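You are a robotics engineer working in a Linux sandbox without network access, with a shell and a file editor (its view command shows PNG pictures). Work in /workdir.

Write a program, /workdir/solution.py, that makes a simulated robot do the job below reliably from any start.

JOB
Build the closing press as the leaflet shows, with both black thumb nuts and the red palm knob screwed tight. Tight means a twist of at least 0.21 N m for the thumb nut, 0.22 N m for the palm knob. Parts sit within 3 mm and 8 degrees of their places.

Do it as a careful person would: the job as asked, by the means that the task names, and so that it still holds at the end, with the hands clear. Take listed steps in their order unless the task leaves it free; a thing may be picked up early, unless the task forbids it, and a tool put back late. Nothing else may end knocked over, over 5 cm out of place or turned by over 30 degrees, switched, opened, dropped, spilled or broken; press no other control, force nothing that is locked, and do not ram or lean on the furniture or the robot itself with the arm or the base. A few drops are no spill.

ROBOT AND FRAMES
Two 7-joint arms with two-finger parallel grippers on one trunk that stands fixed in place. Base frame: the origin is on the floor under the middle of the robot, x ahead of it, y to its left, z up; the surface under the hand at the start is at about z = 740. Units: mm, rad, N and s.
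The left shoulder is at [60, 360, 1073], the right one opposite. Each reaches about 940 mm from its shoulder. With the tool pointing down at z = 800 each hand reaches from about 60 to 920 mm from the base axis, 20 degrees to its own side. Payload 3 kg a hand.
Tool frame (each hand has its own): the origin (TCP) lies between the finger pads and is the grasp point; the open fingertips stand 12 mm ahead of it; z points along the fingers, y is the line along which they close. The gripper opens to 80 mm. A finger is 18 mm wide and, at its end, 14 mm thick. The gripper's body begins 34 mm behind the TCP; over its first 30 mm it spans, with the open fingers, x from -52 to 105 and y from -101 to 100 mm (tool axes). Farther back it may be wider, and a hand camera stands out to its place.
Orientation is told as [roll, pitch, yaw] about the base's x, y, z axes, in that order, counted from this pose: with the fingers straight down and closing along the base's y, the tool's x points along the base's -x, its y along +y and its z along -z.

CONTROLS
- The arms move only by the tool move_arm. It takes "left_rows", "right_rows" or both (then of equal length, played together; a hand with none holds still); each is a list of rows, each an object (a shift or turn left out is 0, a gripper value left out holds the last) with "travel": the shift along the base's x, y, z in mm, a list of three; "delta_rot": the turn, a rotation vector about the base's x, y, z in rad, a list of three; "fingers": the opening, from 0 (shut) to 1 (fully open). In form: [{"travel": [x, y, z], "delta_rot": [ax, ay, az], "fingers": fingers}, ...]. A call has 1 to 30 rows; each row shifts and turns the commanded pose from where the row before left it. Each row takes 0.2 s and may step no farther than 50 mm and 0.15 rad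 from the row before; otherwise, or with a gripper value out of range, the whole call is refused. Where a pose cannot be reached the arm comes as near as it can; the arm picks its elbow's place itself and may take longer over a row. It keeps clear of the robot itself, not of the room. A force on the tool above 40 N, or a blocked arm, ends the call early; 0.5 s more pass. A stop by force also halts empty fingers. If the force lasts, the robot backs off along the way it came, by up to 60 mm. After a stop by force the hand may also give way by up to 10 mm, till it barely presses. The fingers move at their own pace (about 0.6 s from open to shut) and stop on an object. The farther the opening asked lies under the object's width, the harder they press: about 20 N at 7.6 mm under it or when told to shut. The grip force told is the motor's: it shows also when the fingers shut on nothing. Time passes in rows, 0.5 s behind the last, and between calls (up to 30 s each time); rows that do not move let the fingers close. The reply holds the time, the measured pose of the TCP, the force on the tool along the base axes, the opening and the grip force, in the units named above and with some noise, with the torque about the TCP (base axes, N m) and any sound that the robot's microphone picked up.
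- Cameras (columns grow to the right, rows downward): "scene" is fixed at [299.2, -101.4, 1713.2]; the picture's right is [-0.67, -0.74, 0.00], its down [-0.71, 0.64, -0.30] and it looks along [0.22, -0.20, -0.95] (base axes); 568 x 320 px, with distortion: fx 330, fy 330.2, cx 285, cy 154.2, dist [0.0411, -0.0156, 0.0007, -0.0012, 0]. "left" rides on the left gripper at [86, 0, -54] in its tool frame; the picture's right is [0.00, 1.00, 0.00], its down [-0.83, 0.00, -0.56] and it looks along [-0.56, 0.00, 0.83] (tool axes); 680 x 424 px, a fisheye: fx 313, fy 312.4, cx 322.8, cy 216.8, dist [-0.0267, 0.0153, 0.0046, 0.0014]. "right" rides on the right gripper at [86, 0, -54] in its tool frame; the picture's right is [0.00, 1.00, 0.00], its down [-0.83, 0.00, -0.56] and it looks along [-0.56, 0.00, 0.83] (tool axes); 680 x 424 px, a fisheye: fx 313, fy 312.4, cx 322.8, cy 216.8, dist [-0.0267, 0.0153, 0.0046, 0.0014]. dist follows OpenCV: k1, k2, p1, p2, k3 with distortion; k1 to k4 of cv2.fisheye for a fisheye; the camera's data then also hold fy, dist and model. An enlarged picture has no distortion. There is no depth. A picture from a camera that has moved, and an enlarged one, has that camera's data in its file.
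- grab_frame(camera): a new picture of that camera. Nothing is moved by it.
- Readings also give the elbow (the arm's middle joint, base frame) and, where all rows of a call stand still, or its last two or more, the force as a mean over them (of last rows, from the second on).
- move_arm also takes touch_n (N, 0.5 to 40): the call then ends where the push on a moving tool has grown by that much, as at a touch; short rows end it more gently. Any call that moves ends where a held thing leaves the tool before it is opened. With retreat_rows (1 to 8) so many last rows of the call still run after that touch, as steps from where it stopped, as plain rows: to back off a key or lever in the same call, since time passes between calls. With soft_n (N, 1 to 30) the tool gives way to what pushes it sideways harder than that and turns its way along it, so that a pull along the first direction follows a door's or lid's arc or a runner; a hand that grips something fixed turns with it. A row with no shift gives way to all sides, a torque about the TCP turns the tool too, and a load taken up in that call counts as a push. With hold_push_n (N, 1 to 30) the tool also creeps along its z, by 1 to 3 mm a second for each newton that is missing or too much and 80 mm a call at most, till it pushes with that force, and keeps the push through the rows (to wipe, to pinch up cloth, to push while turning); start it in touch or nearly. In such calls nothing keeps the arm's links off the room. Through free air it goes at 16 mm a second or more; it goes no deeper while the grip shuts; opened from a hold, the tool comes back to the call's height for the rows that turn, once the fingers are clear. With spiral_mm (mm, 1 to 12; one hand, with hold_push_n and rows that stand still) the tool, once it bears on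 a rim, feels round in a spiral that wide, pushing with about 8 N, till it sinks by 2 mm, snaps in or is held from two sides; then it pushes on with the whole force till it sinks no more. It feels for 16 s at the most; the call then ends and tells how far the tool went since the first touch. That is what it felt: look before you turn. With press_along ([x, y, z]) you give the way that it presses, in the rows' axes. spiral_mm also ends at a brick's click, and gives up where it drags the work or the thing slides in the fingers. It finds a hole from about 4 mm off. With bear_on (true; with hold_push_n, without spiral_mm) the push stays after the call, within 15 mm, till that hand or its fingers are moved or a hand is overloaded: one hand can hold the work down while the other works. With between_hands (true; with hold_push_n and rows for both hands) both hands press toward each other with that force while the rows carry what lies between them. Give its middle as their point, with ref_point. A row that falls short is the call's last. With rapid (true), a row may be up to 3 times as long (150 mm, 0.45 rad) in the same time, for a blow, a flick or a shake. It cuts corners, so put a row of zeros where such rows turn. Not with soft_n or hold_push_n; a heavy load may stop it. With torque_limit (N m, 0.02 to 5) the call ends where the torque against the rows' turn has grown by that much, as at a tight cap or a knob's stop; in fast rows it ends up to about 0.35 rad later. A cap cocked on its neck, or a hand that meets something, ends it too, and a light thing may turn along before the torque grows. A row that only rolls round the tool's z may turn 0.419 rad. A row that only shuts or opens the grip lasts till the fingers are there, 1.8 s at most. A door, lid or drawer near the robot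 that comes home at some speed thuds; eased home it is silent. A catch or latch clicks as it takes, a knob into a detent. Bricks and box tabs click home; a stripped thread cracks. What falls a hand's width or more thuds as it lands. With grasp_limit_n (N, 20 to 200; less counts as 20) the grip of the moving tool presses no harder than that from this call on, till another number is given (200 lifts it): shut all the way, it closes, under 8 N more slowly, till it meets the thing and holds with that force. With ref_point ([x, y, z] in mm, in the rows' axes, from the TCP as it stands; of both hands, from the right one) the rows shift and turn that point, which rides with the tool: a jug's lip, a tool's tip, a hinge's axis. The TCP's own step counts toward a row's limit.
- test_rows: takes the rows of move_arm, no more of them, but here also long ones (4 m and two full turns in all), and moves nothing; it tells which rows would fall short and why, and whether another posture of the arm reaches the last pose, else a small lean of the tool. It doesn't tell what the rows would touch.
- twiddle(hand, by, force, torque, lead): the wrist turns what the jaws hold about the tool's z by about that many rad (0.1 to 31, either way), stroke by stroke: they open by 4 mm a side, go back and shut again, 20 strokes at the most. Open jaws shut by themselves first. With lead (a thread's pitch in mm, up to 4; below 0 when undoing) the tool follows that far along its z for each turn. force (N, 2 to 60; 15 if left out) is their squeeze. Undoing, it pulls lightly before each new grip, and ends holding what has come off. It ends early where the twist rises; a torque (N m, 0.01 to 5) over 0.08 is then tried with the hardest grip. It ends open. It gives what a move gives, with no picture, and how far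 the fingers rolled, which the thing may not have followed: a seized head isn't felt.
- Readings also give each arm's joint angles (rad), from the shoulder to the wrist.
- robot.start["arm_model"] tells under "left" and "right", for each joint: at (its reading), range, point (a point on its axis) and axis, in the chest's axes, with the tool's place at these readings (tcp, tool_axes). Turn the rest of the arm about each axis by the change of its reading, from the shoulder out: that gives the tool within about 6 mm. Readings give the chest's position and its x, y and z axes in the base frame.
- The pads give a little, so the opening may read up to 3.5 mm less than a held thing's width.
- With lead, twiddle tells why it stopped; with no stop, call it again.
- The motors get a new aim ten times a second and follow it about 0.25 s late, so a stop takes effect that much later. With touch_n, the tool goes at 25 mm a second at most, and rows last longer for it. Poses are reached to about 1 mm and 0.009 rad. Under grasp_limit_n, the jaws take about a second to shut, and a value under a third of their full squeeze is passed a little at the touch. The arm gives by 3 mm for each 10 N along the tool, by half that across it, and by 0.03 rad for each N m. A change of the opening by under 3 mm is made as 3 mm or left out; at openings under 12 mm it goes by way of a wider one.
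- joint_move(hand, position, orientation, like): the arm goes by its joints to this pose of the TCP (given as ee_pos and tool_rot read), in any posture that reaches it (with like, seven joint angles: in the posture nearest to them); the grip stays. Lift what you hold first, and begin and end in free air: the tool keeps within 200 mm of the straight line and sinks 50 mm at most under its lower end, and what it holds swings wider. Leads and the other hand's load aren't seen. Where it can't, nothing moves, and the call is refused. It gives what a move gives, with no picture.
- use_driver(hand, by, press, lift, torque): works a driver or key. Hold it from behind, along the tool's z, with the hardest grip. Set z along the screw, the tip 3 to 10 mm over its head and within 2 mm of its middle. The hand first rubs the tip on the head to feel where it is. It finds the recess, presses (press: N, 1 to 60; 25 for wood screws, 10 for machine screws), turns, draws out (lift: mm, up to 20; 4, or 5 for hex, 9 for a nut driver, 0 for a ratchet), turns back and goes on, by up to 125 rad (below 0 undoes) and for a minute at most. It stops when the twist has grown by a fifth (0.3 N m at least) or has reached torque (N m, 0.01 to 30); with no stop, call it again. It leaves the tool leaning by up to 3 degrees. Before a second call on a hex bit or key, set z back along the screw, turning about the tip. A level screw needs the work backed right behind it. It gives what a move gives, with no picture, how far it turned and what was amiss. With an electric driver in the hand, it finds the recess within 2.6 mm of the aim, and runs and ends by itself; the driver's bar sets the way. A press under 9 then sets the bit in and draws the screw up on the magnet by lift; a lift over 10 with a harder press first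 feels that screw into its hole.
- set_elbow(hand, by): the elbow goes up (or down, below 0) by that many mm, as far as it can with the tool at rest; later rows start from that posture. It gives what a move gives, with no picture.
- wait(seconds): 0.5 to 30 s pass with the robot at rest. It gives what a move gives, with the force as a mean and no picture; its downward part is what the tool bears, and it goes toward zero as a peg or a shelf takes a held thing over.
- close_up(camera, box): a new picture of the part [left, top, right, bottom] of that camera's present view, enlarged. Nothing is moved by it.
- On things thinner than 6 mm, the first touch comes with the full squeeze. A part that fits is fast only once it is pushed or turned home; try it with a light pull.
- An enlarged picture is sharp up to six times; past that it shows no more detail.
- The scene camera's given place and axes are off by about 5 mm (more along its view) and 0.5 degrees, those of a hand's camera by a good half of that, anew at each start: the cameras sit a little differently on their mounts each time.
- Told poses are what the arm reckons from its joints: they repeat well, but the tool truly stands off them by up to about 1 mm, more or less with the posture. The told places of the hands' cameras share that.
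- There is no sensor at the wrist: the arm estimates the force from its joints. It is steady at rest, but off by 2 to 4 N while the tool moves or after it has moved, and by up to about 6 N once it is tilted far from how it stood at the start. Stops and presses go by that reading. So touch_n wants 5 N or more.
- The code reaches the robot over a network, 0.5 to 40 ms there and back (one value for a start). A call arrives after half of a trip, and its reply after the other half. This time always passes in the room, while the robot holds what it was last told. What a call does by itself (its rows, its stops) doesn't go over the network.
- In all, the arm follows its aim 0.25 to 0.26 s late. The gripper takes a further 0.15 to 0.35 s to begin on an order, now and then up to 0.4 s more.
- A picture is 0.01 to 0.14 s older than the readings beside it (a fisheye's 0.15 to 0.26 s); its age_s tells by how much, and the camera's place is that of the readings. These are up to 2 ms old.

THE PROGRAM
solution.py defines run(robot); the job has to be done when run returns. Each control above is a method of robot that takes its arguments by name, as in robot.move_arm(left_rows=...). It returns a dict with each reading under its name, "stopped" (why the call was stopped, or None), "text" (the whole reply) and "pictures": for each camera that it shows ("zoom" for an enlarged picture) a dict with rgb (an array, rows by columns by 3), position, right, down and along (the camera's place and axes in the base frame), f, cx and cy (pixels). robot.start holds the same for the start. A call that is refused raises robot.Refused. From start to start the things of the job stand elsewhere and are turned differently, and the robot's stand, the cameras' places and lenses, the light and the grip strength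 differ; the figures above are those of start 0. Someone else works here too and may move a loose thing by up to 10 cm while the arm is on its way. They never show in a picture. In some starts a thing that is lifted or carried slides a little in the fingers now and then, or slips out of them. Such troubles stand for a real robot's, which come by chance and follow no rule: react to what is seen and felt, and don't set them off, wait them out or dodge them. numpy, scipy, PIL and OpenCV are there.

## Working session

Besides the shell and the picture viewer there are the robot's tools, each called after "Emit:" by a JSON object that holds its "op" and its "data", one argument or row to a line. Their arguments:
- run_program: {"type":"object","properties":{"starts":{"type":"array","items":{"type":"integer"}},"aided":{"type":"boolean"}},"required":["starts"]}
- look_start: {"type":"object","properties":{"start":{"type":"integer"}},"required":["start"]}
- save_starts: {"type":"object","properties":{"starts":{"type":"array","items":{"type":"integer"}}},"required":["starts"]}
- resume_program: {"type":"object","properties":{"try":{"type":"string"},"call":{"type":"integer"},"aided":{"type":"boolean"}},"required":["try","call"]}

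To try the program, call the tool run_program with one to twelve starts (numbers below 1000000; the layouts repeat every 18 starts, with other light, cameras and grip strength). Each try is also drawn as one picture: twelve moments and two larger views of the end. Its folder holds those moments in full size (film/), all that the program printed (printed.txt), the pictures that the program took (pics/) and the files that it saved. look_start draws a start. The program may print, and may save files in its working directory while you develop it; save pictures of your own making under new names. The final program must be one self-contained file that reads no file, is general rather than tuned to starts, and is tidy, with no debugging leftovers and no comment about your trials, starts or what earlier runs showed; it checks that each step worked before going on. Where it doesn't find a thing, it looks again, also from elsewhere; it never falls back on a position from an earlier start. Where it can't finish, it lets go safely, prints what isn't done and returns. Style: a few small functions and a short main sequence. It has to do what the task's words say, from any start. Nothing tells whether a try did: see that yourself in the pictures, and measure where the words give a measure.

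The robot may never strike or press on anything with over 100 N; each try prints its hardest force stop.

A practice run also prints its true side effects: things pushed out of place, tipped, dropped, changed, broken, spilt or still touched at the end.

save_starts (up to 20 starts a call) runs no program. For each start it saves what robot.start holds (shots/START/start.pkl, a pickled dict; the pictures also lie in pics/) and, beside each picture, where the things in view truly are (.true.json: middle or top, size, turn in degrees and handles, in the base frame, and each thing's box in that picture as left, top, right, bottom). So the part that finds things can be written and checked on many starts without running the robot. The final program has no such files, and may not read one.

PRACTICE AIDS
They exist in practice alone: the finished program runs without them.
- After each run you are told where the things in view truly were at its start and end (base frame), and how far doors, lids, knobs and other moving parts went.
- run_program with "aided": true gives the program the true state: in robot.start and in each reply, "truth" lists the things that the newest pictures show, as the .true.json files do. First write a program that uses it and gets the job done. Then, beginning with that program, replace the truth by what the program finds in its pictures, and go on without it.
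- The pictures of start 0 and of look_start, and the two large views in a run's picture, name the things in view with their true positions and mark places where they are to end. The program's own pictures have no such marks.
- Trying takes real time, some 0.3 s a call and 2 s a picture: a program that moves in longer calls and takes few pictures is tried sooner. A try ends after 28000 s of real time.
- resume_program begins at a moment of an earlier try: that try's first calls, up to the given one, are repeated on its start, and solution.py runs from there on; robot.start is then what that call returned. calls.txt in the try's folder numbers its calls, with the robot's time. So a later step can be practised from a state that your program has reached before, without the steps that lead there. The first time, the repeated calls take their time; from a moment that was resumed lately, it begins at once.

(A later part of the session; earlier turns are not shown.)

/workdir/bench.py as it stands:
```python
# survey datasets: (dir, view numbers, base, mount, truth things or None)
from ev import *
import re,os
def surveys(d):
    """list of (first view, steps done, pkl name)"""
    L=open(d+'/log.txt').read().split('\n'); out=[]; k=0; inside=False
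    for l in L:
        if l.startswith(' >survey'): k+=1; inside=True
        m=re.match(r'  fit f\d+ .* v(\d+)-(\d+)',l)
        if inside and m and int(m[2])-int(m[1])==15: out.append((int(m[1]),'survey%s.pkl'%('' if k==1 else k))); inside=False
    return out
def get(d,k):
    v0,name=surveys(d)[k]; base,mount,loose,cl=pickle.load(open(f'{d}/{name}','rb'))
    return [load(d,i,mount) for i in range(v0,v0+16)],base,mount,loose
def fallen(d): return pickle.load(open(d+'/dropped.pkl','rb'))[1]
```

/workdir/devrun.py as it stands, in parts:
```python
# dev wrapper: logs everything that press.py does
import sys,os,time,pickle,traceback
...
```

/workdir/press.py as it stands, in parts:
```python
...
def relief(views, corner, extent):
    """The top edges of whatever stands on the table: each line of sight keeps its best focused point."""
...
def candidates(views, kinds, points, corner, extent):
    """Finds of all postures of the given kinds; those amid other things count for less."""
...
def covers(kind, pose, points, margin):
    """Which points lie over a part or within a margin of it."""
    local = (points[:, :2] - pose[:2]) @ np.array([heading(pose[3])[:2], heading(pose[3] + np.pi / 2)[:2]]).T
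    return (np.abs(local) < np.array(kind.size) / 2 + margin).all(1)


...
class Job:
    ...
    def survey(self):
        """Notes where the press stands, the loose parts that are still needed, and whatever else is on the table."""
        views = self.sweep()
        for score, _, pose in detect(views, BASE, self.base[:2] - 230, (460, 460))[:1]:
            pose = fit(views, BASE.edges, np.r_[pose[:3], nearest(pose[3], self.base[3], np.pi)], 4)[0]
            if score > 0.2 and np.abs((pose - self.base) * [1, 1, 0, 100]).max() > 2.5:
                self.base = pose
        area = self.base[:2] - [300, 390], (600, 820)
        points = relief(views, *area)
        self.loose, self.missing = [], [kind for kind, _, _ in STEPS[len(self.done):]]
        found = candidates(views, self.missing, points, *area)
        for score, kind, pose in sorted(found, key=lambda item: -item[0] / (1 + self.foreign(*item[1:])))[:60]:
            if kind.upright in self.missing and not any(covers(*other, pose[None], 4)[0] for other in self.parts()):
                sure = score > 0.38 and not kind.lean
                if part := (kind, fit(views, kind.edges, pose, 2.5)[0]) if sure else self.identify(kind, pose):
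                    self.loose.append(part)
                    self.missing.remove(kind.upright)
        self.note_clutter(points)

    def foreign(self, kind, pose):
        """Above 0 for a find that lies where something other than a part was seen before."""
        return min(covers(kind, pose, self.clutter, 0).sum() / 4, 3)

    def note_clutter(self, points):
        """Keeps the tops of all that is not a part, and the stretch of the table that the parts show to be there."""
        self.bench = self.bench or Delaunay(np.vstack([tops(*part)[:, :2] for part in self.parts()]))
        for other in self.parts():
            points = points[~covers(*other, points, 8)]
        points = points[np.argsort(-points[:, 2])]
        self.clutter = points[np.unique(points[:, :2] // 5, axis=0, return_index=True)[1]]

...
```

```bash
cd /workdir && ls runs | sed 's/_start.*//' | sort | uniq -c; cat data.py; cat > tfalse.py <<'E'
from bench import *
import time
seen=set()
for d in sorted(glob.glob('runs/01[4-8]_start*'),reverse=True):
    s=int(d.split('start')[1])
    if s%18 in seen: continue
    try: views,base,mount,loose=get(d,0)
    except Exception as e: continue
    seen.add(s%18)
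    area=base[:2]-[300,390],(600,820)
    pts=P.relief(views,*area)
    found=sorted(P.candidates(views,[k for k,_,_ in P.STEPS],pts,*area),key=lambda i:-i[0])
    K={k.name:k for k,_,_ in P.STEPS}
    parts=[(P.BASE,base)]+[(K[n],p) for n,p in loose if n in K]
    true=[(round(float(sc),2),k.name) for sc,k,p in found if any(k is o and np.hypot(*(p-q)[:2])<4 for o,q in parts)]
    rank=[i for i,(sc,k,p) in enumerate(found) if any(k is o and np.hypot(*(p-q)[:2])<4 for o,q in parts)]
    false=[(round(float(sc),2),k.name) for sc,k,p in found if not any(P.covers(*o,p[None],4)[0] for o in parts)]
    print(d,'n',len(found),'lowest true',true[-3:],'rank',rank[-1],'| false',len(false),false[:5],flush=True)
E
timeout 550 python tfalse.py
```

```text
      1 002
      1 003
      1 004
      1 005
      1 006
      4 007
      1 008
      1 009
      1 010
     12 011
      8 012
      4 013
     10 014
     10 015
      8 016
     12 017
     10 018
import pickle,json,glob,numpy as np,cv2
np.set_printoptions(precision=2,suppress=True,linewidth=170)
S11=[2,7,9,12,13,16,21,22,23,32,33,26]
def truth(s):
    T={}
    for c in ('scene','left','right'):
        for t in json.load(open(f'/workdir/shots/{s%18}/pics/000_{c}.true.json'))['things']: T[(t['name'],tuple(t['centre']))]=t
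    return [t for k,t in sorted(T.items())]
def pk(s,n,run='011'): return pickle.load(open(f'/workdir/runs/{run}_start{s}/{n}.pkl','rb'))
def gam(im,g=0.7): return (255*(np.clip(im,0,255)/255.)**g).astype(np.uint8)
runs/018_start60 n 152 lowest true [(0.47, 'stop collar'), (0.38, 'locating pin'), (0.38, 'locating pin')] rank 23 | false 51 [(0.21, 'ram plate'), (0.17, 'punch'), (0.16, 'fallen punch'), (0.16, 'fallen punch'), (0.16, 'fallen punch')]
runs/018_start138 n 151 lowest true [(0.47, 'return spring'), (0.44, 'locating pin'), (0.38, 'locating pin')] rank 24 | false 54 [(0.2, 'fallen punch'), (0.17, 'fallen punch'), (0.17, 'punch'), (0.17, 'punch'), (0.17, 'fallen punch')]
runs/018_start136 n 156 lowest true [(0.45, 'return spring'), (0.45, 'locating pin'), (0.44, 'locating pin')] rank 21 | false 49 [(0.21, 'punch'), (0.19, 'punch'), (0.17, 'fallen punch'), (0.16, 'fallen punch'), (0.16, 'fallen punch')]
runs/018_start130 n 149 lowest true [(0.51, 'return spring'), (0.45, 'locating pin'), (0.38, 'locating pin')] rank 23 | false 59 [(0.19, 'fallen punch'), (0.17, 'fallen punch'), (0.17, 'fallen punch'), (0.17, 'punch'), (0.17, 'fallen punch')]
runs/018_start128 n 162 lowest true [(0.46, 'punch'), (0.45, 'locating pin'), (0.32, 'palm knob')] rank 30 | false 72 [(0.19, 'fallen punch'), (0.18, 'fallen punch'), (0.18, 'fallen punch'), (0.18, 'fallen punch'), (0.17, 'fallen punch')]
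runs/018_start126 n 142 lowest true [(0.4, 'return spring'), (0.38, 'locating pin'), (0.26, 'locating pin')] rank 34 | false 54 [(0.21, 'ram plate'), (0.18, 'punch'), (0.15, 'fallen punch'), (0.15, 'punch'), (0.15, 'punch')]
runs/018_start123 n 174 lowest true [(0.46, 'return spring'), (0.4, 'locating pin'), (0.37, 'locating pin')] rank 26 | false 60 [(0.2, 'ram plate'), (0.19, 'punch'), (0.17, 'punch'), (0.16, 'punch'), (0.16, 'fallen lock nest')]
runs/018_start122 n 146 lowest true [(0.45, 'punch'), (0.44, 'locating pin'), (0.37, 'locating pin')] rank 27 | false 44 [(0.21, 'punch'), (0.2, 'ram plate'), (0.19, 'locating pin'), (0.18, 'ram plate'), (0.18, 'punch')]
runs/018_start109 n 145 lowest true [(0.48, 'return spring'), (0.44, 'locating pin'), (0.38, 'locating pin')] rank 24 | false 48 [(0.21, 'ram plate'), (0.2, 'punch'), (0.18, 'punch'), (0.16, 'fallen punch'), (0.15, 'fallen lock nest')]
runs/017_start125 n 134 lowest true [(0.42, 'locating pin'), (0.4, 'punch'), (0.29, 'locating pin')] rank 33 | false 41 [(0.18, 'punch'), (0.18, 'punch'), (0.16, 'fallen lock nest'), (0.16, 'ram plate'), (0.15, 'fallen punch')]
runs/017_start124 n 139 lowest true [(0.46, 'locating pin'), (0.45, 'return spring'), (0.42, 'locating pin')] rank 22 | false 45 [(0.24, 'ram plate'), (0.19, 'punch'), (0.17, 'punch'), (0.15, 'fallen punch'), (0.15, 'fallen punch')]
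runs/017_start121 n 146 lowest true [(0.41, 'return spring'), (0.38, 'locating pin'), (0.38, 'punch')] rank 25 | false 38 [(0.17, 'punch'), (0.17, 'fallen lock nest'), (0.17, 'fallen punch'), (0.16, 'fallen punch'), (0.16, 'fallen lock nest')]
runs/016_start117 n 156 lowest true [(0.47, 'return spring'), (0.41, 'locating pin'), (0.36, 'locating pin')] rank 25 | false 44 [(0.22, 'punch'), (0.2, 'punch'), (0.16, 'punch'), (0.16, 'ram plate'), (0.15, 'fallen punch')]
runs/016_start116 n 151 lowest true [(0.49, 'return spring'), (0.42, 'locating pin'), (0.35, 'locating pin')] rank 25 | false 59 [(0.2, 'ram plate'), (0.15, 'punch'), (0.15, 'fallen lock nest'), (0.15, 'fallen lock nest'), (0.14, 'fallen punch')]
```

```bash
cd /workdir && python - <<'E'
s=open('press.py').read()
s=s.replace("key=lambda item: -item[0] / (1 + self.foreign(*item[1:])))[:60]:","key=lambda item: -self.credit(*item))[:60]:")
old=s[s.index("    def foreign("):s.index("    def note_clutter(")]
s=s.replace(old,'''    def credit(self, score, kind, pose):
        """A find's score, but less for a weak one that lies where something other than a part was seen before."""
        return score if score > 0.25 else score / (1 + min(covers(kind, pose, self.clutter, 0).sum() / 4, 3))

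''')
open('press.py','w').write(s)
E
sed -n 508,527p runs/018_start128/log.txt | cut -c1-210; sed -n 815,830p runs/018_start128/log.txt | cut -c1-210; grep -n -E "^Looking|^STEP|FAILED" runs/018_start123/log.txt | cut -c1-150
```

```text
  meas f109 return spring v141-142 [ 298.16 -393.03  740.02    0.22] d [ 0.23 -0.03 -0.   12.33] q [0.61 0.77] 
   #404 t676 move_3 -> [ 298.7 -393.2  803.9] rot[-0.01  0.45 -0.5 ] F[ 1. -2.  1.] T[ 0.1  -0.26 -0.14] op30.4 gf0 el[ 145. -391. 1387.]  {"right joints allow a turn about the tool's z of": [1.92, -4.712], 'st
   #405 t679 move_10{'touch_n': 10} -> [ 298.2 -393.1  772.3] rot[-0.01  0.45 -0.5 ] F[ 2. -2.  2.] T[ 0.2  -0.01  0.15] op30.4 gf0 el[ 170. -458. 1364.]  {"right joints allow a turn about the tool's z of": [1.
   #406 t680 move_1{'grasp_limit_n': 60} -> [ 298.2 -393.1  772.3] rot[-0.01  0.45 -0.5 ] F[ 2. -2.  2.] T[ 0.21 -0.01  0.15] op20.3 gf20 el[ 170. -458. 1364.]  {"right joints allow a turn about the tool's z of
   #407 t682 move_9 -> [ 297.7 -392.8  935. ] rot[-0.    0.45 -0.5 ] F[ 1. -1.  0.] T[ 0.07 -0.19 -0.14] op20.3 gf20 el[  32. -198. 1355.]  {"right joints allow a turn about the tool's z of": [2.793, -3.84], 's
 <take Grip(22,19.3,0.1,0.00) cpu 0.3
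 >over_place t682 #407 (return spring base -80 Grip(22,19.3,0.1,0.00) [ 403.99 -377.68  822.98    0.7     0.45])
   #408 t685 move_12 -> [ 402.2 -308.   935. ] rot[-0.    0.45  0.7 ] F[1. 0. 1.] T[ 0.05 -0.18 -0.22] op20.3 gf20 el[  67. -243. 1378.]  {"right joints allow a turn about the tool's z of": [3.491, -3.142], 'st
   #410 t687 move_5 -> [ 473.5 -392.5  935.6] rot[-0.    0.45  0.7 ] F[-1. -1.  1.] T[ 0.26 -0.43 -0.15] op20.3 gf20 el[ 147. -378. 1387.]  {"right joints allow a turn about the tool's z of": [2.443, -3.665], '
  meas f110 base v143-144 [ 417.95 -298.78  740.01    1.4 ] d [ 0.19  0.09  0.01 -0.01] q [0.7  0.16] NONE
 FAILED over_place the base is no longer where it was
Looking again: the base is no longer where it was.
 >put_back t687 #411 ()
 >set_down t687 #411 ([ 298.16 -393.03  772.     -0.5     0.45])
   #412 t688 move_3 -> [ 473.3 -392.2  935.7] rot[-0.    0.45  0.7 ] F[-1. -1.  1.] T[ 0.22 -0.45 -0.16] op20.3 gf20 el[ 147. -378. 1387.]  {"right joints allow a turn about the tool's z of": [2.443, -3.665], '
   #413 t692 move_18 -> [ 297.8 -393.3  792. ] rot[-0.    0.45 -0.5 ] F[ 1. -2.  0.] T[-0.04 -0.07  0.02] op20.3 gf20 el[ 146. -444. 1377.]  {"right joints allow a turn about the tool's z of": [1.92, -4.712], '
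   #414 t695 move_17{'touch_n': 7} -> [ 298.1 -393.4  772. ] rot[-0.    0.45 -0.5 ] F[ 1. -3.  3.] T[ 0.06 -0.27 -0.08] op20.3 gf20 el[ 163. -477. 1360.] stopped in row 13 (right hand): the force on the tool ch
   #415 t696 move_1{'grasp_limit_n': 60} -> [ 298.1 -393.5  772. ] rot[-0.    0.45 -0.5 ] F[ 1. -3.  3.] T[ 0.05 -0.24 -0.12] op31.1 gf0 el[ 163. -477. 1360.]  {"right joints allow a turn about the tool's z of"
   #416 t698 move_6 -> [ 298.1 -393.3  802. ] rot[-0.    0.45 -0.5 ] F[ 2. -3. -0.] T[ 0.42 -0.08 -0.17] op31.1 gf0 el[ 141. -413. 1385.]  {"right joints allow a turn about the tool's z of": [1.92, -4.712], 'st
   #417 t700 move_8 -> [ 298.  -393.2  935.4] rot[-0.    0.45 -0.5 ] F[ 1. -1.  2.] T[ 0.19 -0.27 -0.2 ] op31.1 gf0 el[  37. -181. 1345.]  {"right joints allow a turn about the tool's z of": [2.793, -3.84], 'st
   #654 t1359 move_17 -> [ 226.  -487.1  934.9] rot[-0.01  0.6  -0.35] F[ 1. -1.  0.] T[ 0.1  -0.16  0.02] op53.5 gf0 el[  25. -295. 1391.]  {"right joints allow a turn about the tool's z of": [3.316, -3.665], 
   #656 t1361 move_6 -> [ 226.2 -486.9  807. ] rot[-0.01  0.6  -0.35] F[ 1. -2.  2.] T[ 0.02 -0.28 -0.14] op53.5 gf0 el[ 135. -412. 1387.]  {"right joints allow a turn about the tool's z of": [2.094, -3.491], '
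  meas f147 palm knob v213-214 [ 227.61 -488.19  740.08    0.  ] d [ 1.25 -0.2   0.01  0.  ] q [0.9  0.92] 
   #658 t1362 move_3 -> [ 227.8 -488.2  807.1] rot[-0.    0.6  -0.35] F[ 2. -2.  2.] T[-0.03 -0.16 -0.14] op53.5 gf0 el[ 136. -413. 1386.]  {"right joints allow a turn about the tool's z of": [2.094, -3.491], '
   #659 t1366 move_13{'touch_n': 10} -> [ 228.1 -488.5  767. ] rot[-0.    0.6  -0.35] F[ 2. -2.  3.] T[ 0.11 -0.35 -0.06] op53.5 gf0 el[ 171. -457. 1364.]  {"right joints allow a turn about the tool's z of": [2
   #660 t1367 move_1{'grasp_limit_n': 60} -> [ 228.1 -488.4  766.4] rot[-0.    0.6  -0.35] F[ 2. -2.  3.] T[ 0.06 -0.31 -0.08] op43.0 gf20 el[ 171. -457. 1364.]  {"right joints allow a turn about the tool's z o
   #661 t1369 move_9 -> [ 228.  -487.8  934.2] rot[-0.    0.6  -0.35] F[ 1. -2.  3.] T[ 0.26 -0.26 -0.18] op43.0 gf20 el[  30. -295. 1392.]  {"right joints allow a turn about the tool's z of": [3.316, -3.665], 
 <take Grip(44,13.6,0.5,0.00) cpu 0.2
 >over_place t1369 #661 (palm knob ram plate 0 Grip(44,13.6,0.5,0.00) [ 417.42 -298.44  889.73    0.85    0.6 ])
   #662 t1372 move_12 -> [ 495.9 -292.1  934. ] rot[0.   0.6  0.85] F[ 1. -1.  0.] T[ 0.12 -0.24 -0.25] op43.0 gf20 el[ 204. -364. 1366.]  {"right joints allow a turn about the tool's z of": [2.443, -3.665], 's
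   #664 t1374 move_5 -> [ 413.5 -219.7  934.7] rot[0.   0.6  0.85] F[ 1. -2.  1.] T[ 0.29 -0.3  -0.25] op43.0 gf19 el[ 153. -329. 1384.]  {"right joints allow a turn about the tool's z of": [2.269, -4.014], 'st
  meas f148 ram plate v215-216 [ 417.31 -298.36  824.02    1.41] d [-0.1   0.09  0.02 -0.09] q [0.24 0.07] NONE
 FAILED over_place the ram plate is no longer where it was
Looking again: the ram plate is no longer where it was.
 >put_back t1374 #665 ()
 >set_down t1374 #665 ([ 227.61 -488.19  766.81   -0.35    0.6 ])
13:STEP t28 #19 (die block base 0)
63: FAILED take the die block is no longer where it was
64:Looking again: the die block is no longer where it was.
131:STEP t203 #117 (locating pin die block -45)
158:STEP t231 #138 (locating pin die block 45)
185:Looking again: the locating pin is not at its place.
240:STEP t346 #208 (lock nest die block -18)
255: FAILED take the lock nest is not in the fingers
256:Looking again: the lock nest is not in the fingers.
330:STEP t471 #283 (lock nest die block 18)
586: FAILED set_down the arm was stopped: stopped in row 10 (right hand): the held thing left the tool; the commanded pose is now the measured one
587: FAILED shift the arm was stopped: stopped in row 10 (right hand): the held thing left the tool; the commanded pose is now the measured one
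588: FAILED prepare the arm was stopped: stopped in row 10 (right hand): the held thing left the tool; the commanded pose is now the measured one
589:Looking again: the arm was stopped: stopped in row 10 (right hand): the held thing left the tool; the commanded pose is now the measured one.
827:STEP t849 #453 (stop collar base -80)
838: FAILED take the stop collar is not in the fingers
839:Looking again: the stop collar is not in the fingers.
903:STEP t961 #520 (stop collar base 80)
931:STEP t993 #542 (return spring base -80)
959:STEP t1025 #564 (return spring base 80)
987:STEP t1055 #586 (ram plate base 0)
1014:STEP t1081 #607 (thumb nut ram plate -80)
1035: FAILED lower the thumb nut did not go in
1036:Looking again: the thumb nut did not go in.
1116:STEP t1390 #699 (thumb nut ram plate 80)
1158:STEP t1592 #733 (punch ram plate -18)
1185:STEP t1620 #754 (punch ram plate 18)
1212:STEP t1653 #775 (keeper bar ram plate 0)
1239:STEP t1680 #796 (palm knob ram plate 0)
```

```bash
cd /workdir && sed -n 158,186p runs/018_start123/log.txt | cut -c1-200; echo ...; sed -n 1014,1037p runs/018_start123/log.txt | cut -c1-200 ; grep -n "meas.* \(base\|die block\|ram plate\)" runs/018_start123/log.txt | cut -c1-150
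```

```text
STEP t231 #138 (locating pin die block 45)
 >plan t231 #138 (((locating pin [ 646.36 -167.41  739.93    0.17])) locating pin [ 594.38 -293.52  758.      1.57])
 <plan ((locating pin [ 646.36 -167.41  739.93    0.17]) Grip(14,20.0,0.0,0.00) [ 646.36 -167.41  771.93    1.45    0.  ] [ 594.38 -293.52  790.     -1.4     0.  ]) cpu 0.5
 >take t231 #139 ((locating pin [ 646.36 -167.41  739.93    0.17]) Grip(14,20.0,0.0,0.00) [ 646.36 -167.41  771.93    1.45    0.  ])
   #140 t234 move_8 -> [ 646.6 -166.9  935.6] rot[-0.    0.01  1.45] F[ 1. -2.  1.] T[ 0.02 -0.02  0.33] op22.8 gf0 el[ 248. -325. 1338.]  {"right joints allow a turn about the tool's z of": [3.316, -
   #142 t236 move_6 -> [ 646.4 -167.1  808.3] rot[-0.    0.01  1.45] F[ 1.  2. -1.] T[-0.28  0.18  0.16] op22.8 gf0 el[ 304. -317. 1285.]  {"right joints allow a turn about the tool's z of": [3.84, -3
  meas f042 locating pin v56-57 [ 646.03 -167.14  739.96    0.19] d [-0.33  0.27  0.03  1.26] q [0.93 0.95] 
   #144 t237 move_3 -> [ 646.4 -167.2  808.4] rot[-0.    0.01  1.45] F[ 1.  2. -0.] T[-0.28  0.19  0.14] op22.8 gf0 el[ 304. -317. 1285.]  {"right joints allow a turn about the tool's z of": [3.84, -3
   #145 t240 move_12{'touch_n': 10} -> [ 646.1 -167.7  772.4] rot[-0.   -0.01  1.45] F[ 0.  2. -1.] T[-0.22  0.21  0.19] op22.8 gf0 el[ 320. -315. 1265.]  {"right joints allow a turn about the tool's 
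   #146 t241 move_1{'grasp_limit_n': 60} -> [ 646.  -167.7  772.3] rot[-0.   -0.01  1.45] F[ 0.  3. -1.] T[-0.21  0.2   0.19] op12.7 gf44 el[ 320. -315. 1265.]  {"right joints allow a turn about the t
   #147 t243 move_9 -> [ 646.3 -167.6  935.5] rot[-0.   -0.01  1.45] F[ 2. -1. -0.] T[0.15 0.27 0.2 ] op12.7 gf44 el[ 248. -328. 1338.]  {"right joints allow a turn about the tool's z of": [3.316, -3.
 <take Grip(14,20.3,-0.6,0.00) cpu 0.2
 >over_place t243 #147 (locating pin die block 45 Grip(14,20.3,-0.6,0.00) [ 594.38 -293.52  790.     -1.4     0.  ])
   #148 t249 move_24 -> [ 648.5 -284.2  935.4] rot[ 0.   -0.   -1.41] F[1. 0. 0.] T[-0.13  0.22 -0.03] op12.7 gf44 el[ 229. -325. 1350.]  {"right joints allow a turn about the tool's z of": [0.698, -5
   #150 t250 move_5 -> [ 539.6 -302.5  934.8] rot[-0.   -0.   -1.41] F[-0. -0. -1.] T[ 0.16 -0.03  0.04] op12.7 gf44 el[ 148. -348. 1387.]  {"right joints allow a turn about the tool's z of": [0.524, 
  meas f043 die block v58-59 [ 594.43 -339.26  760.01    1.57] d [-0.01 -0.74  0.01 -0.23] q [0.9  0.96] 
 <over_place [ 594.46 -293.71  790.34   -1.4     0.  ] cpu 0.2
 >lower t250 #151 (locating pin [ 594.46 -293.71  790.34   -1.4     0.  ])
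   #152 t252 move_7 -> [ 594.4 -293.2  825.1] rot[ 0.  -0.  -1.4] F[ 0. -1. -0.] T[0.2  0.06 0.32] op12.7 gf44 el[ 254. -319. 1332.]  {"right joints allow a turn about the tool's z of": [1.222, -5.934
   #153 t256 move_17{'touch_n': 7} -> [ 595.  -293.4  789.4] rot[-0.  -0.  -1.4] F[ 1.  1. -0.] T[-0.07  0.09  0.28] op12.7 gf44 el[ 276. -314. 1314.]  {"right joints allow a turn about the tool's z o
   #154 t257 move_1{'grasp_limit_n': 60} -> [ 595.  -293.4  789.4] rot[-0.  -0.  -1.4] F[ 1.  1. -0.] T[-0.06  0.08  0.31] op22.8 gf0 el[ 276. -314. 1314.]  {"right joints allow a turn about the tool'
 >seated t257 #154 (locating pin 45 [ 594.46 -293.71  790.34   -1.4     0.  ])
   #155 t260 move_8 -> [ 594.  -293.7  936. ] rot[-0.  -0.  -1.4] F[ 3.  1. -0.] T[ 0.02  0.38 -0.02] op22.8 gf0 el[ 189. -336. 1372.]  {"right joints allow a turn about the tool's z of": [0.524, -5.2
   #156 t261 move_4 -> [ 540.3 -303.1  935.7] rot[ 0.  -0.  -1.4] F[ 0. -0.  1.] T[ 0.14 -0.08  0.09] op22.8 gf0 el[ 148. -348. 1387.]  {"right joints allow a turn about the tool's z of": [0.524, -5.0
   #158 t262 move_5 -> [ 649.2 -284.3  934.7] rot[ 0.   0.  -1.4] F[-0. -0.  1.] T[-0.11 -0.01  0.19] op22.8 gf0 el[ 230. -325. 1350.]  {"right joints allow a turn about the tool's z of": [0.698, -5.7
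  meas f044 locating pin v60-61 [ 595.02 -295.64  747.26    1.57] d [ 0.46 -1.37 -2.74  0.01] q [0.97 0.97] 
 <seated False cpu 0.2
Looking again: the locating pin is not at its place.
 >put_back t262 #159 ()
...
STEP t1081 #607 (thumb nut ram plate -80)
 >plan t1081 #607 (((thumb nut [ 731.73 -563.44  739.96    0.12]) (thumb nut [ 586.49 -510.74  739.96    0.15])) thumb nut [ 595.15 -420.08  843.      1.57])
 <plan ((thumb nut [ 586.49 -510.74  739.96    0.15]) Grip(29,3.0,0.0,0.00) [ 586.49 -510.74  754.96    0.85    0.  ] [ 595.15 -420.08  858.      0.85    0.  ]) cpu 1.7
 >take t1081 #608 ((thumb nut [ 586.49 -510.74  739.96    0.15]) Grip(29,3.0,0.0,0.00) [ 586.49 -510.74  754.96    0.85    0.  ])
   #609 t1084 move_6 -> [ 586.  -510.9  935.2] rot[ 0.   -0.    0.84] F[-1.  1.  0.] T[-0.21  0.    0.13] op38.2 gf0 el[ 193. -401. 1369.]  {"right joints allow a turn about the tool's z of": [3.316, 
   #611 t1086 move_6 -> [ 586.4 -510.5  785.7] rot[0.   0.   0.85] F[ 2.  0. -1.] T[-0.08  0.07  0.04] op38.2 gf0 el[ 276. -428. 1309.]  {"right joints allow a turn about the tool's z of": [3.84, -3.1
  meas f128 thumb nut v197-198 [ 586.23 -510.1   739.97    0.15] d [-0.26  0.65  0.01  0.1 ] q [0.92 0.83] 
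   #613 t1088 move_3 -> [ 586.3 -510.5  785.7] rot[0.   0.   0.85] F[ 2.  0. -1.] T[-0.08  0.03  0.06] op38.2 gf0 el[ 276. -428. 1309.]  {"right joints allow a turn about the tool's z of": [3.84, -3.1
   #614 t1090 move_10{'touch_n': 10} -> [ 586.6 -510.2  754.8] rot[0.   0.   0.84] F[-0.  1. -1.] T[-0.3  -0.05  0.13] op38.2 gf0 el[ 293. -433. 1290.]  {"right joints allow a turn about the tool's z 
   #615 t1091 move_1{'grasp_limit_n': 60} -> [ 586.5 -510.2  754.8] rot[0.   0.   0.84] F[-0.  1. -1.] T[-0.29 -0.07  0.16] op27.4 gf44 el[ 293. -433. 1290.]  {"right joints allow a turn about the too
   #616 t1094 move_10 -> [ 585.9 -509.9  934.5] rot[0.   0.   0.84] F[-0.  0. -2.] T[ 0.02 -0.06  0.06] op27.4 gf44 el[ 193. -401. 1369.]  {"right joints allow a turn about the tool's z of": [3.316, -
 <take Grip(29,2.8,0.1,0.00) cpu 0.2
 >over_place t1094 #616 (thumb nut ram plate -80 Grip(29,2.8,0.1,0.00) [ 595.15 -420.08  858.      0.85    0.  ])
   #617 t1095 move_4 -> [ 636.8 -455.9  935.1] rot[ 0.   -0.    0.85] F[0. 0. 1.] T[-0.11  0.02  0.09] op27.4 gf44 el[ 223. -395. 1354.]  {"right joints allow a turn about the tool's z of": [3.142, -2
   #619 t1096 move_5 -> [ 553.9 -384.3  934.8] rot[ 0.   -0.    0.85] F[-1.  0.  1.] T[-0.03 -0.1   0.28] op27.4 gf44 el[ 158. -367. 1385.]  {"right joints allow a turn about the tool's z of": [2.967,
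  meas f129 ram plate v199-200 [ 595.81 -339.92  824.02    1.57] d [ 0.59  0.16  0.02 -0.04] q [0.56 0.87] 
 <over_place [ 595.74 -419.84  857.83    0.85    0.  ] cpu 0.2
 >lower t1096 #620 (thumb nut [ 595.74 -419.84  857.83    0.85    0.  ])
   #621 t1098 move_6 -> [ 595.5 -420.   883.5] rot[ 0.   -0.    0.85] F[ 2. -2. -2.] T[0.28 0.12 0.17] op27.0 gf44 el[ 220. -387. 1356.]  {"right joints allow a turn about the tool's z of": [3.142, -3
   #622 t1101 move_13{'touch_n': 7} -> [ 595.3 -419.8  861.5] rot[ 0.   -0.    0.85] F[-0.  0. -2.] T[ 0.05 -0.07  0.3 ] op27.0 gf44 el[ 233. -389. 1348.] stopped in row 10 (right hand): the force on 
   #623 t1118 move_3{'hold_push_n': 8, 'spiral_mm': 4, 'press_along': [0, 0, -1]} -> [ 595.1 -419.8  861.4] rot[ 0.01 -0.    0.8 ] F[ 1. -3.  2.] T[0.21 0.02 0.12] op27.0 gf44 el[ 233. -389. 1348.]  {
 FAILED lower the thumb nut did not go in
Looking again: the thumb nut did not go in.
 >put_back t1118 #623 ()
62:  meas f018 die block v26-27 [ 463.44 -337.72  740.      3.09] d [-0.44  0.74  0.    0.1 ] q [0.99 0.02] NONE
110:  meas f036 die block v44-45 [ 463.23 -420.45  740.01    0.11] d [-0.52  0.61  0.01 -0.11] q [0.99 0.83] 
119:  meas f037 base v46-47 [ 594.41 -339.85  740.02    1.57] d [-0.38 -0.05  0.02  0.01] q [0.68 0.91] 
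129:  meas f038 die block v48-49 [ 594.73 -339.34  760.65    1.57] d [0.32 0.52 0.65 0.22] q [0.99 0.98] 
146:  meas f040 die block v52-53 [ 594.44 -338.52  760.03    1.57] d [0.03 1.33 0.03 0.16] q [0.99 0.91] 
173:  meas f043 die block v58-59 [ 594.43 -339.26  760.01    1.57] d [-0.01 -0.74  0.01 -0.23] q [0.9  0.96] 
226:  meas f059 die block v78-79 [ 595.07 -339.16  760.01    1.57] d [0.64 0.1  0.01 0.04] q [0.8  0.87] 
318:  meas f078 die block v107-108 [ 595.15 -339.23  760.02    1.57] d [ 0.07 -0.07  0.02 -0.04] q [0.96 0.96] 
812:  meas f098 die block v145-146 [ 594.67 -338.7   760.01    1.57] d [-0.47  0.53  0.01  0.05] q [0.9 0.9] 
890:  meas f114 base v169-170 [ 595.31 -339.2   740.02    1.57] d [ 0.63 -0.5   0.02  0.05] q [0.88 0.91] 
918:  meas f117 base v175-176 [ 594.66 -339.93  740.01    1.57] d [-0.65 -0.72  0.01  0.06] q [0.88 0.78] 
946:  meas f120 base v181-182 [ 594.98 -340.32  740.02    1.57] d [ 0.33 -0.39  0.02 -0.07] q [0.94 0.87] 
974:  meas f123 base v187-188 [ 594.7  -340.55  740.02    1.57] d [-0.29 -0.24  0.02  0.04] q [0.67 0.86] 
993:  meas f125 ram plate v191-192 [ 695.97 -370.49  740.03    1.79] d [-0.45  0.72  0.02 -0.07] q [0.98 0.74] 
1002:  meas f126 base v193-194 [ 595.23 -340.08  740.02    1.57] d [ 0.53  0.47  0.02 -0.02] q [0.94 0.68] 
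1012:  meas f127 ram plate v195-196 [ 595.82 -339.94  823.88    1.57] d [ 0.59  0.14 -0.12 -0.06] q [0.9  0.78] 
1029:  meas f129 ram plate v199-200 [ 595.81 -339.92  824.02    1.57] d [ 0.59  0.16  0.02 -0.04] q [0.56 0.87] 
1089:  meas f138 ram plate v219-220 [ 591.38 -359.1   824.03    1.56] d [-0.86  0.46  0.03 -0.2 ] q [0.71 0.87] 
1108:  meas f139 ram plate v221-222 [ 591.1  -358.91  824.03    1.55] d [-0.29  0.19  0.03 -0.2 ] q [0.56 0.58] 
1131:  meas f142 ram plate v227-228 [ 590.65 -359.56  823.98    1.55] d [-0.45 -0.65 -0.02 -0.03] q [0.73 0.86] 
1150:  meas f143 ram plate v229-230 [ 590.83 -359.69  824.      1.56] d [ 0.18 -0.14 -0.    0.24] q [0.47 0.27] 
1173:  meas f146 ram plate v235-236 [ 590.55 -359.11  824.01    1.56] d [-0.28  0.59  0.01  0.01] q [0.84 0.83] 
1200:  meas f149 ram plate v241-242 [ 590.56 -359.31  824.05    1.55] d [ 0.01 -0.2   0.05 -0.13] q [0.69 0.69] 
1227:  meas f152 ram plate v247-248 [ 590.79 -359.49  824.03    1.55] d [ 0.23 -0.18  0.03 -0.01] q [0.65 0.68] 
1254:  meas f155 ram plate v253-254 [ 590.64 -359.34  824.01    1.55] d [-0.16  0.15  0.01  0.08] q [0.28 0.43] 
1273:  meas f156 ram plate v255-256 [ 590.99 -359.06  824.      1.55] d [ 0.36  0.28 -0.   -0.  ] q [0.43 0.41] 
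```

```bash
cd /workdir && sed -n 1033,1048p runs/018_start123/log.txt | cut -c1-520; grep -n "thumb nut" -A9 runs/01[78]_start*/log.txt | grep -E "touch_n': 7|spiral" | cut -c1-130 | head -80
```

```text
   #622 t1101 move_13{'touch_n': 7} -> [ 595.3 -419.8  861.5] rot[ 0.   -0.    0.85] F[-0.  0. -2.] T[ 0.05 -0.07  0.3 ] op27.0 gf44 el[ 233. -389. 1348.] stopped in row 10 (right hand): the force on the tool changed by as much as was asked; the commanded pose now lies on the row's line, as far along as the tool got {"right joints allow a turn about the tool's z of": [3.665, -3.316], 'stopped in row 10 (right hand)': "the force on the tool changed by as much as was asked; the commanded pose now lies on the row's li
   #623 t1118 move_3{'hold_push_n': 8, 'spiral_mm': 4, 'press_along': [0, 0, -1]} -> [ 595.1 -419.8  861.4] rot[ 0.01 -0.    0.8 ] F[ 1. -3.  2.] T[0.21 0.02 0.12] op27.0 gf44 el[ 233. -389. 1348.]  {"right joints allow a turn about the tool's z of": [3.665, -3.316], 'the right tool went since the first touch': [-0.2, 0.0, -0.1]}
 FAILED lower the thumb nut did not go in
Looking again: the thumb nut did not go in.
 >put_back t1118 #623 ()
 >set_down t1118 #623 ([ 586.23 -510.1   754.97    0.85    0.  ])
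   #624 t1120 move_5 -> [ 592.8 -418.6  933. ] rot[0.  0.  0.8] F[ 0.  0. -1.] T[0.06 0.17 0.11] op27.4 gf44 el[ 190. -380. 1372.]  {"right joints allow a turn about the tool's z of": [2.967, -2.793]}
   #625 t1121 move_3 -> [ 594.9 -419.6  934. ] rot[0.  0.  0.8] F[ 0.  0. -1.] T[-0.06  0.18  0.21] op27.4 gf44 el[ 191. -380. 1371.]  {"right joints allow a turn about the tool's z of": [2.967, -2.793]}
   #626 t1124 move_13 -> [ 585.6 -509.5  773.5] rot[ 0.01 -0.    0.85] F[-2.  1. -0.] T[-0.19 -0.07  0.27] op27.0 gf44 el[ 282. -429. 1302.]  {"right joints allow a turn about the tool's z of": [3.84, -3.142]}
   #627 t1126 move_16{'touch_n': 7} -> [ 585.7 -510.1  763.4] rot[ 0.01 -0.    0.85] F[-0. -1. -0.] T[0.14 0.05 0.2 ] op27.0 gf44 el[ 288. -431. 1296.] stopped in row 7 (right hand): the force on the tool changed by as much as was asked; the commanded pose now lies on the row's line, as far along as the tool got {"right joints allow a turn about the tool's z of": [3.84, -3.142], 'stopped in row 7 (right hand)': "the force on the tool changed by as much as was asked; the commanded pose now lies on the row's line, as
   #628 t1127 move_1{'grasp_limit_n': 60} -> [ 585.6 -510.1  763.3] rot[ 0.01 -0.    0.85] F[-0. -1. -1.] T[0.13 0.05 0.18] op37.8 gf0 el[ 288. -431. 1296.]  {"right joints allow a turn about the tool's z of": [3.84, -3.142]}
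   #629 t1129 move_6 -> [ 585.8 -509.6  793.4] rot[ 0.01 -0.    0.85] F[1. 0. 0.] T[ 0.11  0.31 -0.02] op37.8 gf0 el[ 271. -426. 1313.]  {"right joints allow a turn about the tool's z of": [3.84, -3.142]}
   #630 t1131 move_8 -> [ 585.5 -509.4  935.4] rot[ 0.01 -0.    0.85] F[-0. -2. -1.] T[ 0.3  -0.18  0.08] op37.8 gf0 el[ 192. -401. 1369.]  {"right joints allow a turn about the tool's z of": [3.316, -2.618]}
 >survey t1131 #630 ()
   #631 t1132 move_3 -> [ 585.5 -509.4  935.1] rot[ 0.01 -0.    0.85] F[-0. -2. -1.] T[ 0.3  -0.15  0.09] op37.8 gf0 el[ 192. -401. 1369.]  {"right joints allow a turn about the tool's z of": [3.316, -2.618]}
   #632 t1134 move_9 -> [ 459.7 -524.8 1091.8] rot[ 0.  0. -0.] F[0. 0. 0.] T[0.03 0.04 0.19] op37.8 gf0 el[  28. -345. 1398.]  {"right joints allow a turn about the tool's z of": [2.618, -4.014]}
runs/017_start109/log.txt-345-   #282 t433 move_13{'touch_n': 7} -> [ 495.9 -469.2  857.9] rot[-0.   -0.    0.85] F[-0.  0.  1.] T
runs/017_start121/log.txt-525-   #374 t602 move_14{'touch_n': 7} -> [ 683.7 -497.2  858.2] rot[0.01 0.   0.85] F[0. 0. 0.] T[ 0.04
runs/017_start121/log.txt-585-   #432 t1045 move_3{'hold_push_n': 8, 'spiral_mm': 4, 'press_along': [0, 0, -1]} -> [ 681.4 -495.8 
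runs/017_start121/log.txt-640-   #486 t1309 move_3{'hold_push_n': 8, 'spiral_mm': 4, 'press_along': [0, 0, -1]} -> [ 683.7 -498.8 
runs/017_start121/log.txt-688-   #535 t1521 move_3{'hold_push_n': 8, 'spiral_mm': 4, 'press_along': [0, 0, -1]} -> [ 682.9 -497.6 
runs/017_start121/log.txt-744-   #589 t1696 move_3{'hold_push_n': 8, 'spiral_mm': 4, 'press_along': [0, 0, -1]} -> [ 680.4 -496.8 
runs/017_start121/log.txt-799-   #643 t1961 move_3{'hold_push_n': 8, 'spiral_mm': 4, 'press_along': [0, 0, -1]} -> [ 682.1 -495.8 
runs/017_start121/log.txt-830-   #667 t2063 move_13{'touch_n': 7} -> [ 685.9 -342.6  866.4] rot[ 0.  -0.3  1. ] F[-0. -1.  1.] T[ 
runs/017_start121/log.txt-831-   #668 t2066 move_3{'hold_push_n': 8, 'spiral_mm': 4, 'press_along': [0, 0, -1]} -> [ 684.7 -342.1 
runs/017_start121/log.txt-832-   #669 t2067 move_3{'touch_n': 7} -> [ 684.7 -342.1  858.9] rot[-0.  -0.3  1. ] F[-2. -0.  4.] T[ 0
runs/017_start124/log.txt-533-   #436 t710 move_13{'touch_n': 7} -> [ 513.8 -389.3  858. ] rot[-0.   -0.    0.85] F[0. 2. 2.] T[-0
runs/017_start124/log.txt-566-   #462 t948 move_13{'touch_n': 7} -> [ 518.9 -228.7  858.2] rot[-0.    0.    0.85] F[0. 2. 1.] T[-0
runs/017_start125/log.txt-917-   #710 t1221 move_14{'touch_n': 7} -> [ 499.  -391.   858.7] rot[-0.    0.    0.85] F[0. 3. 0.] T[-
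runs/017_start125/log.txt-968-   #762 t1604 move_3{'hold_push_n': 8, 'spiral_mm': 4, 'press_along': [0, 0, -1]} -> [ 495.5 -388.9 
runs/017_start125/log.txt-999-   #786 t1696 move_13{'touch_n': 7} -> [ 495.3 -231.   867.2] rot[-0.    0.    0.85] F[-1.  3.  2.] 
runs/017_start125/log.txt-1000-   #787 t1700 move_3{'hold_push_n': 8, 'spiral_mm': 4, 'press_along': [0, 0, -1]} -> [ 493.8 -232. 
runs/017_start125/log.txt-1001-   #788 t1701 move_5{'touch_n': 7} -> [ 493.6 -232.   856.3] rot[-0.    0.    0.85] F[-1.  2. -1.] 
runs/017_start125/log.txt-1045-   #835 t2261 move_3{'hold_push_n': 8, 'spiral_mm': 4, 'press_along': [0, 0, -1]} -> [ 494.7 -230. 
runs/017_start125/log.txt-1092-   #884 t2838 move_3{'hold_push_n': 8, 'spiral_mm': 4, 'press_along': [0, 0, -1]} -> [ 494.5 -230.2
runs/017_start125/log.txt-1139-   #933 t3404 move_3{'hold_push_n': 8, 'spiral_mm': 4, 'press_along': [0, 0, -1]} -> [ 495.3 -231.7
runs/017_start125/log.txt-1186-   #982 t3972 move_3{'hold_push_n': 8, 'spiral_mm': 4, 'press_along': [0, 0, -1]} -> [ 494.4 -230.3
runs/017_start125/log.txt-1233-   #1031 t4540 move_3{'hold_push_n': 8, 'spiral_mm': 4, 'press_along': [0, 0, -1]} -> [ 494.5 -230.
runs/017_start125/log.txt-1280-   #1080 t5094 move_3{'hold_push_n': 8, 'spiral_mm': 4, 'press_along': [0, 0, -1]} -> [ 495.1 -230.
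runs/017_start125/log.txt-1324-   #1127 t5658 move_3{'hold_push_n': 8, 'spiral_mm': 4, 'press_along': [0, 0, -1]} -> [ 495.3 -229.
runs/017_start127/log.txt-345-   #282 t427 move_14{'touch_n': 7} -> [ 495.4 -469.3  858.3] rot[-0.    0.    0.85] F[1. 1. 1.] T[-0
runs/017_start54/log.txt-584-   #502 t817 move_14{'touch_n': 7} -> [ 546.4 -419.4  865.5] rot[ 0.   -0.    0.85] F[0. 0. 2.] T[-0.
runs/017_start54/log.txt-585-   #503 t824 move_3{'hold_push_n': 8, 'spiral_mm': 4, 'press_along': [0, 0, -1]} -> [ 547.3 -417.8  8
runs/017_start54/log.txt-586-   #504 t825 move_3{'touch_n': 7} -> [ 547.3 -417.8  857.8] rot[-0.    0.    0.85] F[-0. -0.  5.] T[-
runs/017_start54/log.txt-634-   #553 t1370 move_3{'hold_push_n': 8, 'spiral_mm': 4, 'press_along': [0, 0, -1]} -> [ 545.  -417.   
runs/017_start54/log.txt-683-   #603 t1638 move_3{'hold_push_n': 8, 'spiral_mm': 4, 'press_along': [0, 0, -1]} -> [ 544.1 -419.   
runs/017_start54/log.txt-714-   #627 t1774 move_13{'touch_n': 7} -> [ 548.1 -256.8  865.7] rot[-0.01 -0.15  1.3 ] F[-1.  1.  0.] T
runs/017_start54/log.txt-715-   #628 t1776 move_3{'hold_push_n': 8, 'spiral_mm': 4, 'press_along': [0, 0, -1]} -> [ 547.4 -256.   
runs/017_start54/log.txt-716-   #629 t1777 move_3{'touch_n': 7} -> [ 547.4 -256.   858.1] rot[-0.   -0.15  1.3 ] F[0. 1. 2.] T[-0.
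runs/017_start58/log.txt-375-   #302 t472 move_14{'touch_n': 7} -> [ 496.2 -369.8  866. ] rot[ 0.   -0.    0.85] F[1. 1. 3.] T[-0.
runs/017_start58/log.txt-376-   #303 t485 move_3{'hold_push_n': 8, 'spiral_mm': 4, 'press_along': [0, 0, -1]} -> [ 495.1 -369.1  8
runs/017_start58/log.txt-377-   #304 t486 move_3{'touch_n': 7} -> [ 495.1 -369.   857.6] rot[0.   0.   0.84] F[0. 1. 4.] T[ 0.06  
runs/017_start58/log.txt-422-   #351 t996 move_3{'hold_push_n': 8, 'spiral_mm': 4, 'press_along': [0, 0, -1]} -> [ 495.1 -368.5  8
runs/017_start58/log.txt-472-   #402 t1559 move_3{'hold_push_n': 8, 'spiral_mm': 4, 'press_along': [0, 0, -1]} -> [ 494.1 -368.4  
runs/017_start58/log.txt-507-   #430 t1888 move_13{'touch_n': 7} -> [ 496.4 -211.1  858. ] rot[0.   0.   0.85] F[ 0. -2.  2.] T[0.
runs/017_start60/log.txt-356-   #291 t465 move_13{'touch_n': 7} -> [ 494.8 -369.9  858.3] rot[-0.    0.    0.85] F[ 0. -0.  1.] T[
runs/017_start60/log.txt-402-   #339 t756 move_3{'hold_push_n': 8, 'spiral_mm': 4, 'press_along': [0, 0, -1]} -> [ 491.7 -368.5  8
runs/018_start109/log.txt-349-   #286 t437 move_14{'touch_n': 7} -> [ 495.5 -469.6  857.8] rot[-0.    0.    0.85] F[0. 1. 0.] T[-0
runs/018_start109/log.txt-391-   #320 t643 move_13{'touch_n': 7} -> [ 495.2 -309.1  858.9] rot[-0.   -0.15  1.3 ] F[-0.  2.  4.] T
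runs/018_start122/log.txt-538-   #373 t607 move_14{'touch_n': 7} -> [ 547.5 -420.5  858.4] rot[ 0.   -0.    0.85] F[-2. -0.  0.] T
runs/018_start122/log.txt-580-   #407 t812 move_13{'touch_n': 7} -> [ 542.4 -261.   857.9] rot[ 0.   -0.    0.85] F[-2.  1.  1.] T
runs/018_start123/log.txt-1033-   #622 t1101 move_13{'touch_n': 7} -> [ 595.3 -419.8  861.5] rot[ 0.   -0.    0.85] F[-0.  0. -2.]
runs/018_start123/log.txt-1034-   #623 t1118 move_3{'hold_push_n': 8, 'spiral_mm': 4, 'press_along': [0, 0, -1]} -> [ 595.1 -419.8
runs/018_start123/log.txt-1042-   #627 t1126 move_16{'touch_n': 7} -> [ 585.7 -510.1  763.4] rot[ 0.01 -0.    0.85] F[-0. -1. -0.]
runs/018_start123/log.txt-1093-   #680 t1209 move_13{'touch_n': 7} -> [ 590.8 -438.5  858.8] rot[-0.    0.    0.85] F[-1.  2. -2.]
runs/018_start123/log.txt-1135-   #714 t1411 move_13{'touch_n': 7} -> [ 592.9 -278.3  858.8] rot[ 0.   -0.15  1.  ] F[ 2. -0. -1.]
runs/018_start126/log.txt-660-   #546 t920 move_13{'touch_n': 7} -> [ 545.6 -420.3  858.6] rot[0.   0.   0.85] F[0. 0. 2.] T[ 0.03
runs/018_start126/log.txt-702-   #580 t1116 move_14{'touch_n': 7} -> [ 545.3 -260.1  859.1] rot[-0.   -0.15  1.3 ] F[1. 1. 2.] T[ 
runs/018_start128/log.txt-662-   #533 t875 move_14{'touch_n': 7} -> [ 405.  -377.   858.9] rot[ 0.   -0.    0.85] F[-1. -1. -0.] T
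runs/018_start128/log.txt-704-   #567 t1072 move_14{'touch_n': 7} -> [ 432.2 -219.4  858.8] rot[ 0.   -0.    0.85] F[ 1. -0.  0.] 
runs/018_start130/log.txt-481-   #398 t631 move_14{'touch_n': 7} -> [ 495.4 -370.2  859.8] rot[0.   0.   0.85] F[ 2. -1.  4.] T[0.
runs/018_start130/log.txt-482-   #399 t636 move_3{'hold_push_n': 8, 'spiral_mm': 4, 'press_along': [0, 0, -1]} -> [ 495.3 -370.2  
runs/018_start130/log.txt-524-   #433 t848 move_13{'touch_n': 7} -> [ 495.1 -210.8  858. ] rot[ 0.   -0.    0.85] F[3. 0. 2.] T[ 0
runs/018_start132/log.txt-436-   #372 t591 move_13{'touch_n': 7} -> [ 494.4 -370.3  858. ] rot[0.   0.   0.85] F[-0. -3.  1.] T[ 0
runs/018_start132/log.txt-478-   #406 t788 move_14{'touch_n': 7} -> [ 494.5 -209.1  859. ] rot[-0.   -0.3   1.75] F[-1. -2.  3.] T
runs/018_start136/log.txt-376-   #303 t463 move_14{'touch_n': 7} -> [ 475.4 -406.5  857.7] rot[-0.    0.    0.85] F[2. 0. 0.] T[-0
runs/018_start136/log.txt-418-   #337 t666 move_14{'touch_n': 7} -> [ 467.2 -246.   858.4] rot[ 0.   -0.    0.85] F[ 2. -1. -1.] T
runs/018_start138/log.txt-600-   #419 t697 move_13{'touch_n': 7} -> [ 595.4 -469.5  865.1] rot[-0.    0.    0.85] F[-0.  0. -0.] T
runs/018_start138/log.txt-601-   #420 t714 move_3{'hold_push_n': 8, 'spiral_mm': 4, 'press_along': [0, 0, -1]} -> [ 594.1 -470.   
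runs/018_start138/log.txt-602-   #421 t716 move_3{'touch_n': 7} -> [ 594.1 -470.1  857.7] rot[0.01 0.   0.85] F[-9. 10. 12.] T[-0.
runs/018_start138/log.txt-645-   #456 t920 move_13{'touch_n': 7} -> [ 595.3 -311.   866. ] rot[-0.01 -0.15  1.  ] F[1. 0. 1.] T[-0
runs/018_start138/log.txt-646-   #457 t927 move_3{'hold_push_n': 8, 'spiral_mm': 4, 'press_along': [0, 0, -1]} -> [ 593.5 -311.7  
runs/018_start138/log.txt-647-   #458 t928 move_3{'touch_n': 7} -> [ 593.5 -311.7  857.8] rot[-0.01 -0.15  1.  ] F[ 1. -0.  2.] T[
runs/018_start60/log.txt-398-   #328 t510 move_13{'touch_n': 7} -> [ 493.9 -370.4  857.9] rot[-0.    0.    0.84] F[ 0. -0.  0.] T[
runs/018_start60/log.txt-440-   #362 t705 move_14{'touch_n': 7} -> [ 495.  -210.1  859.6] rot[ 0.   -0.3   1.75] F[-2.  0.  1.] T[
```

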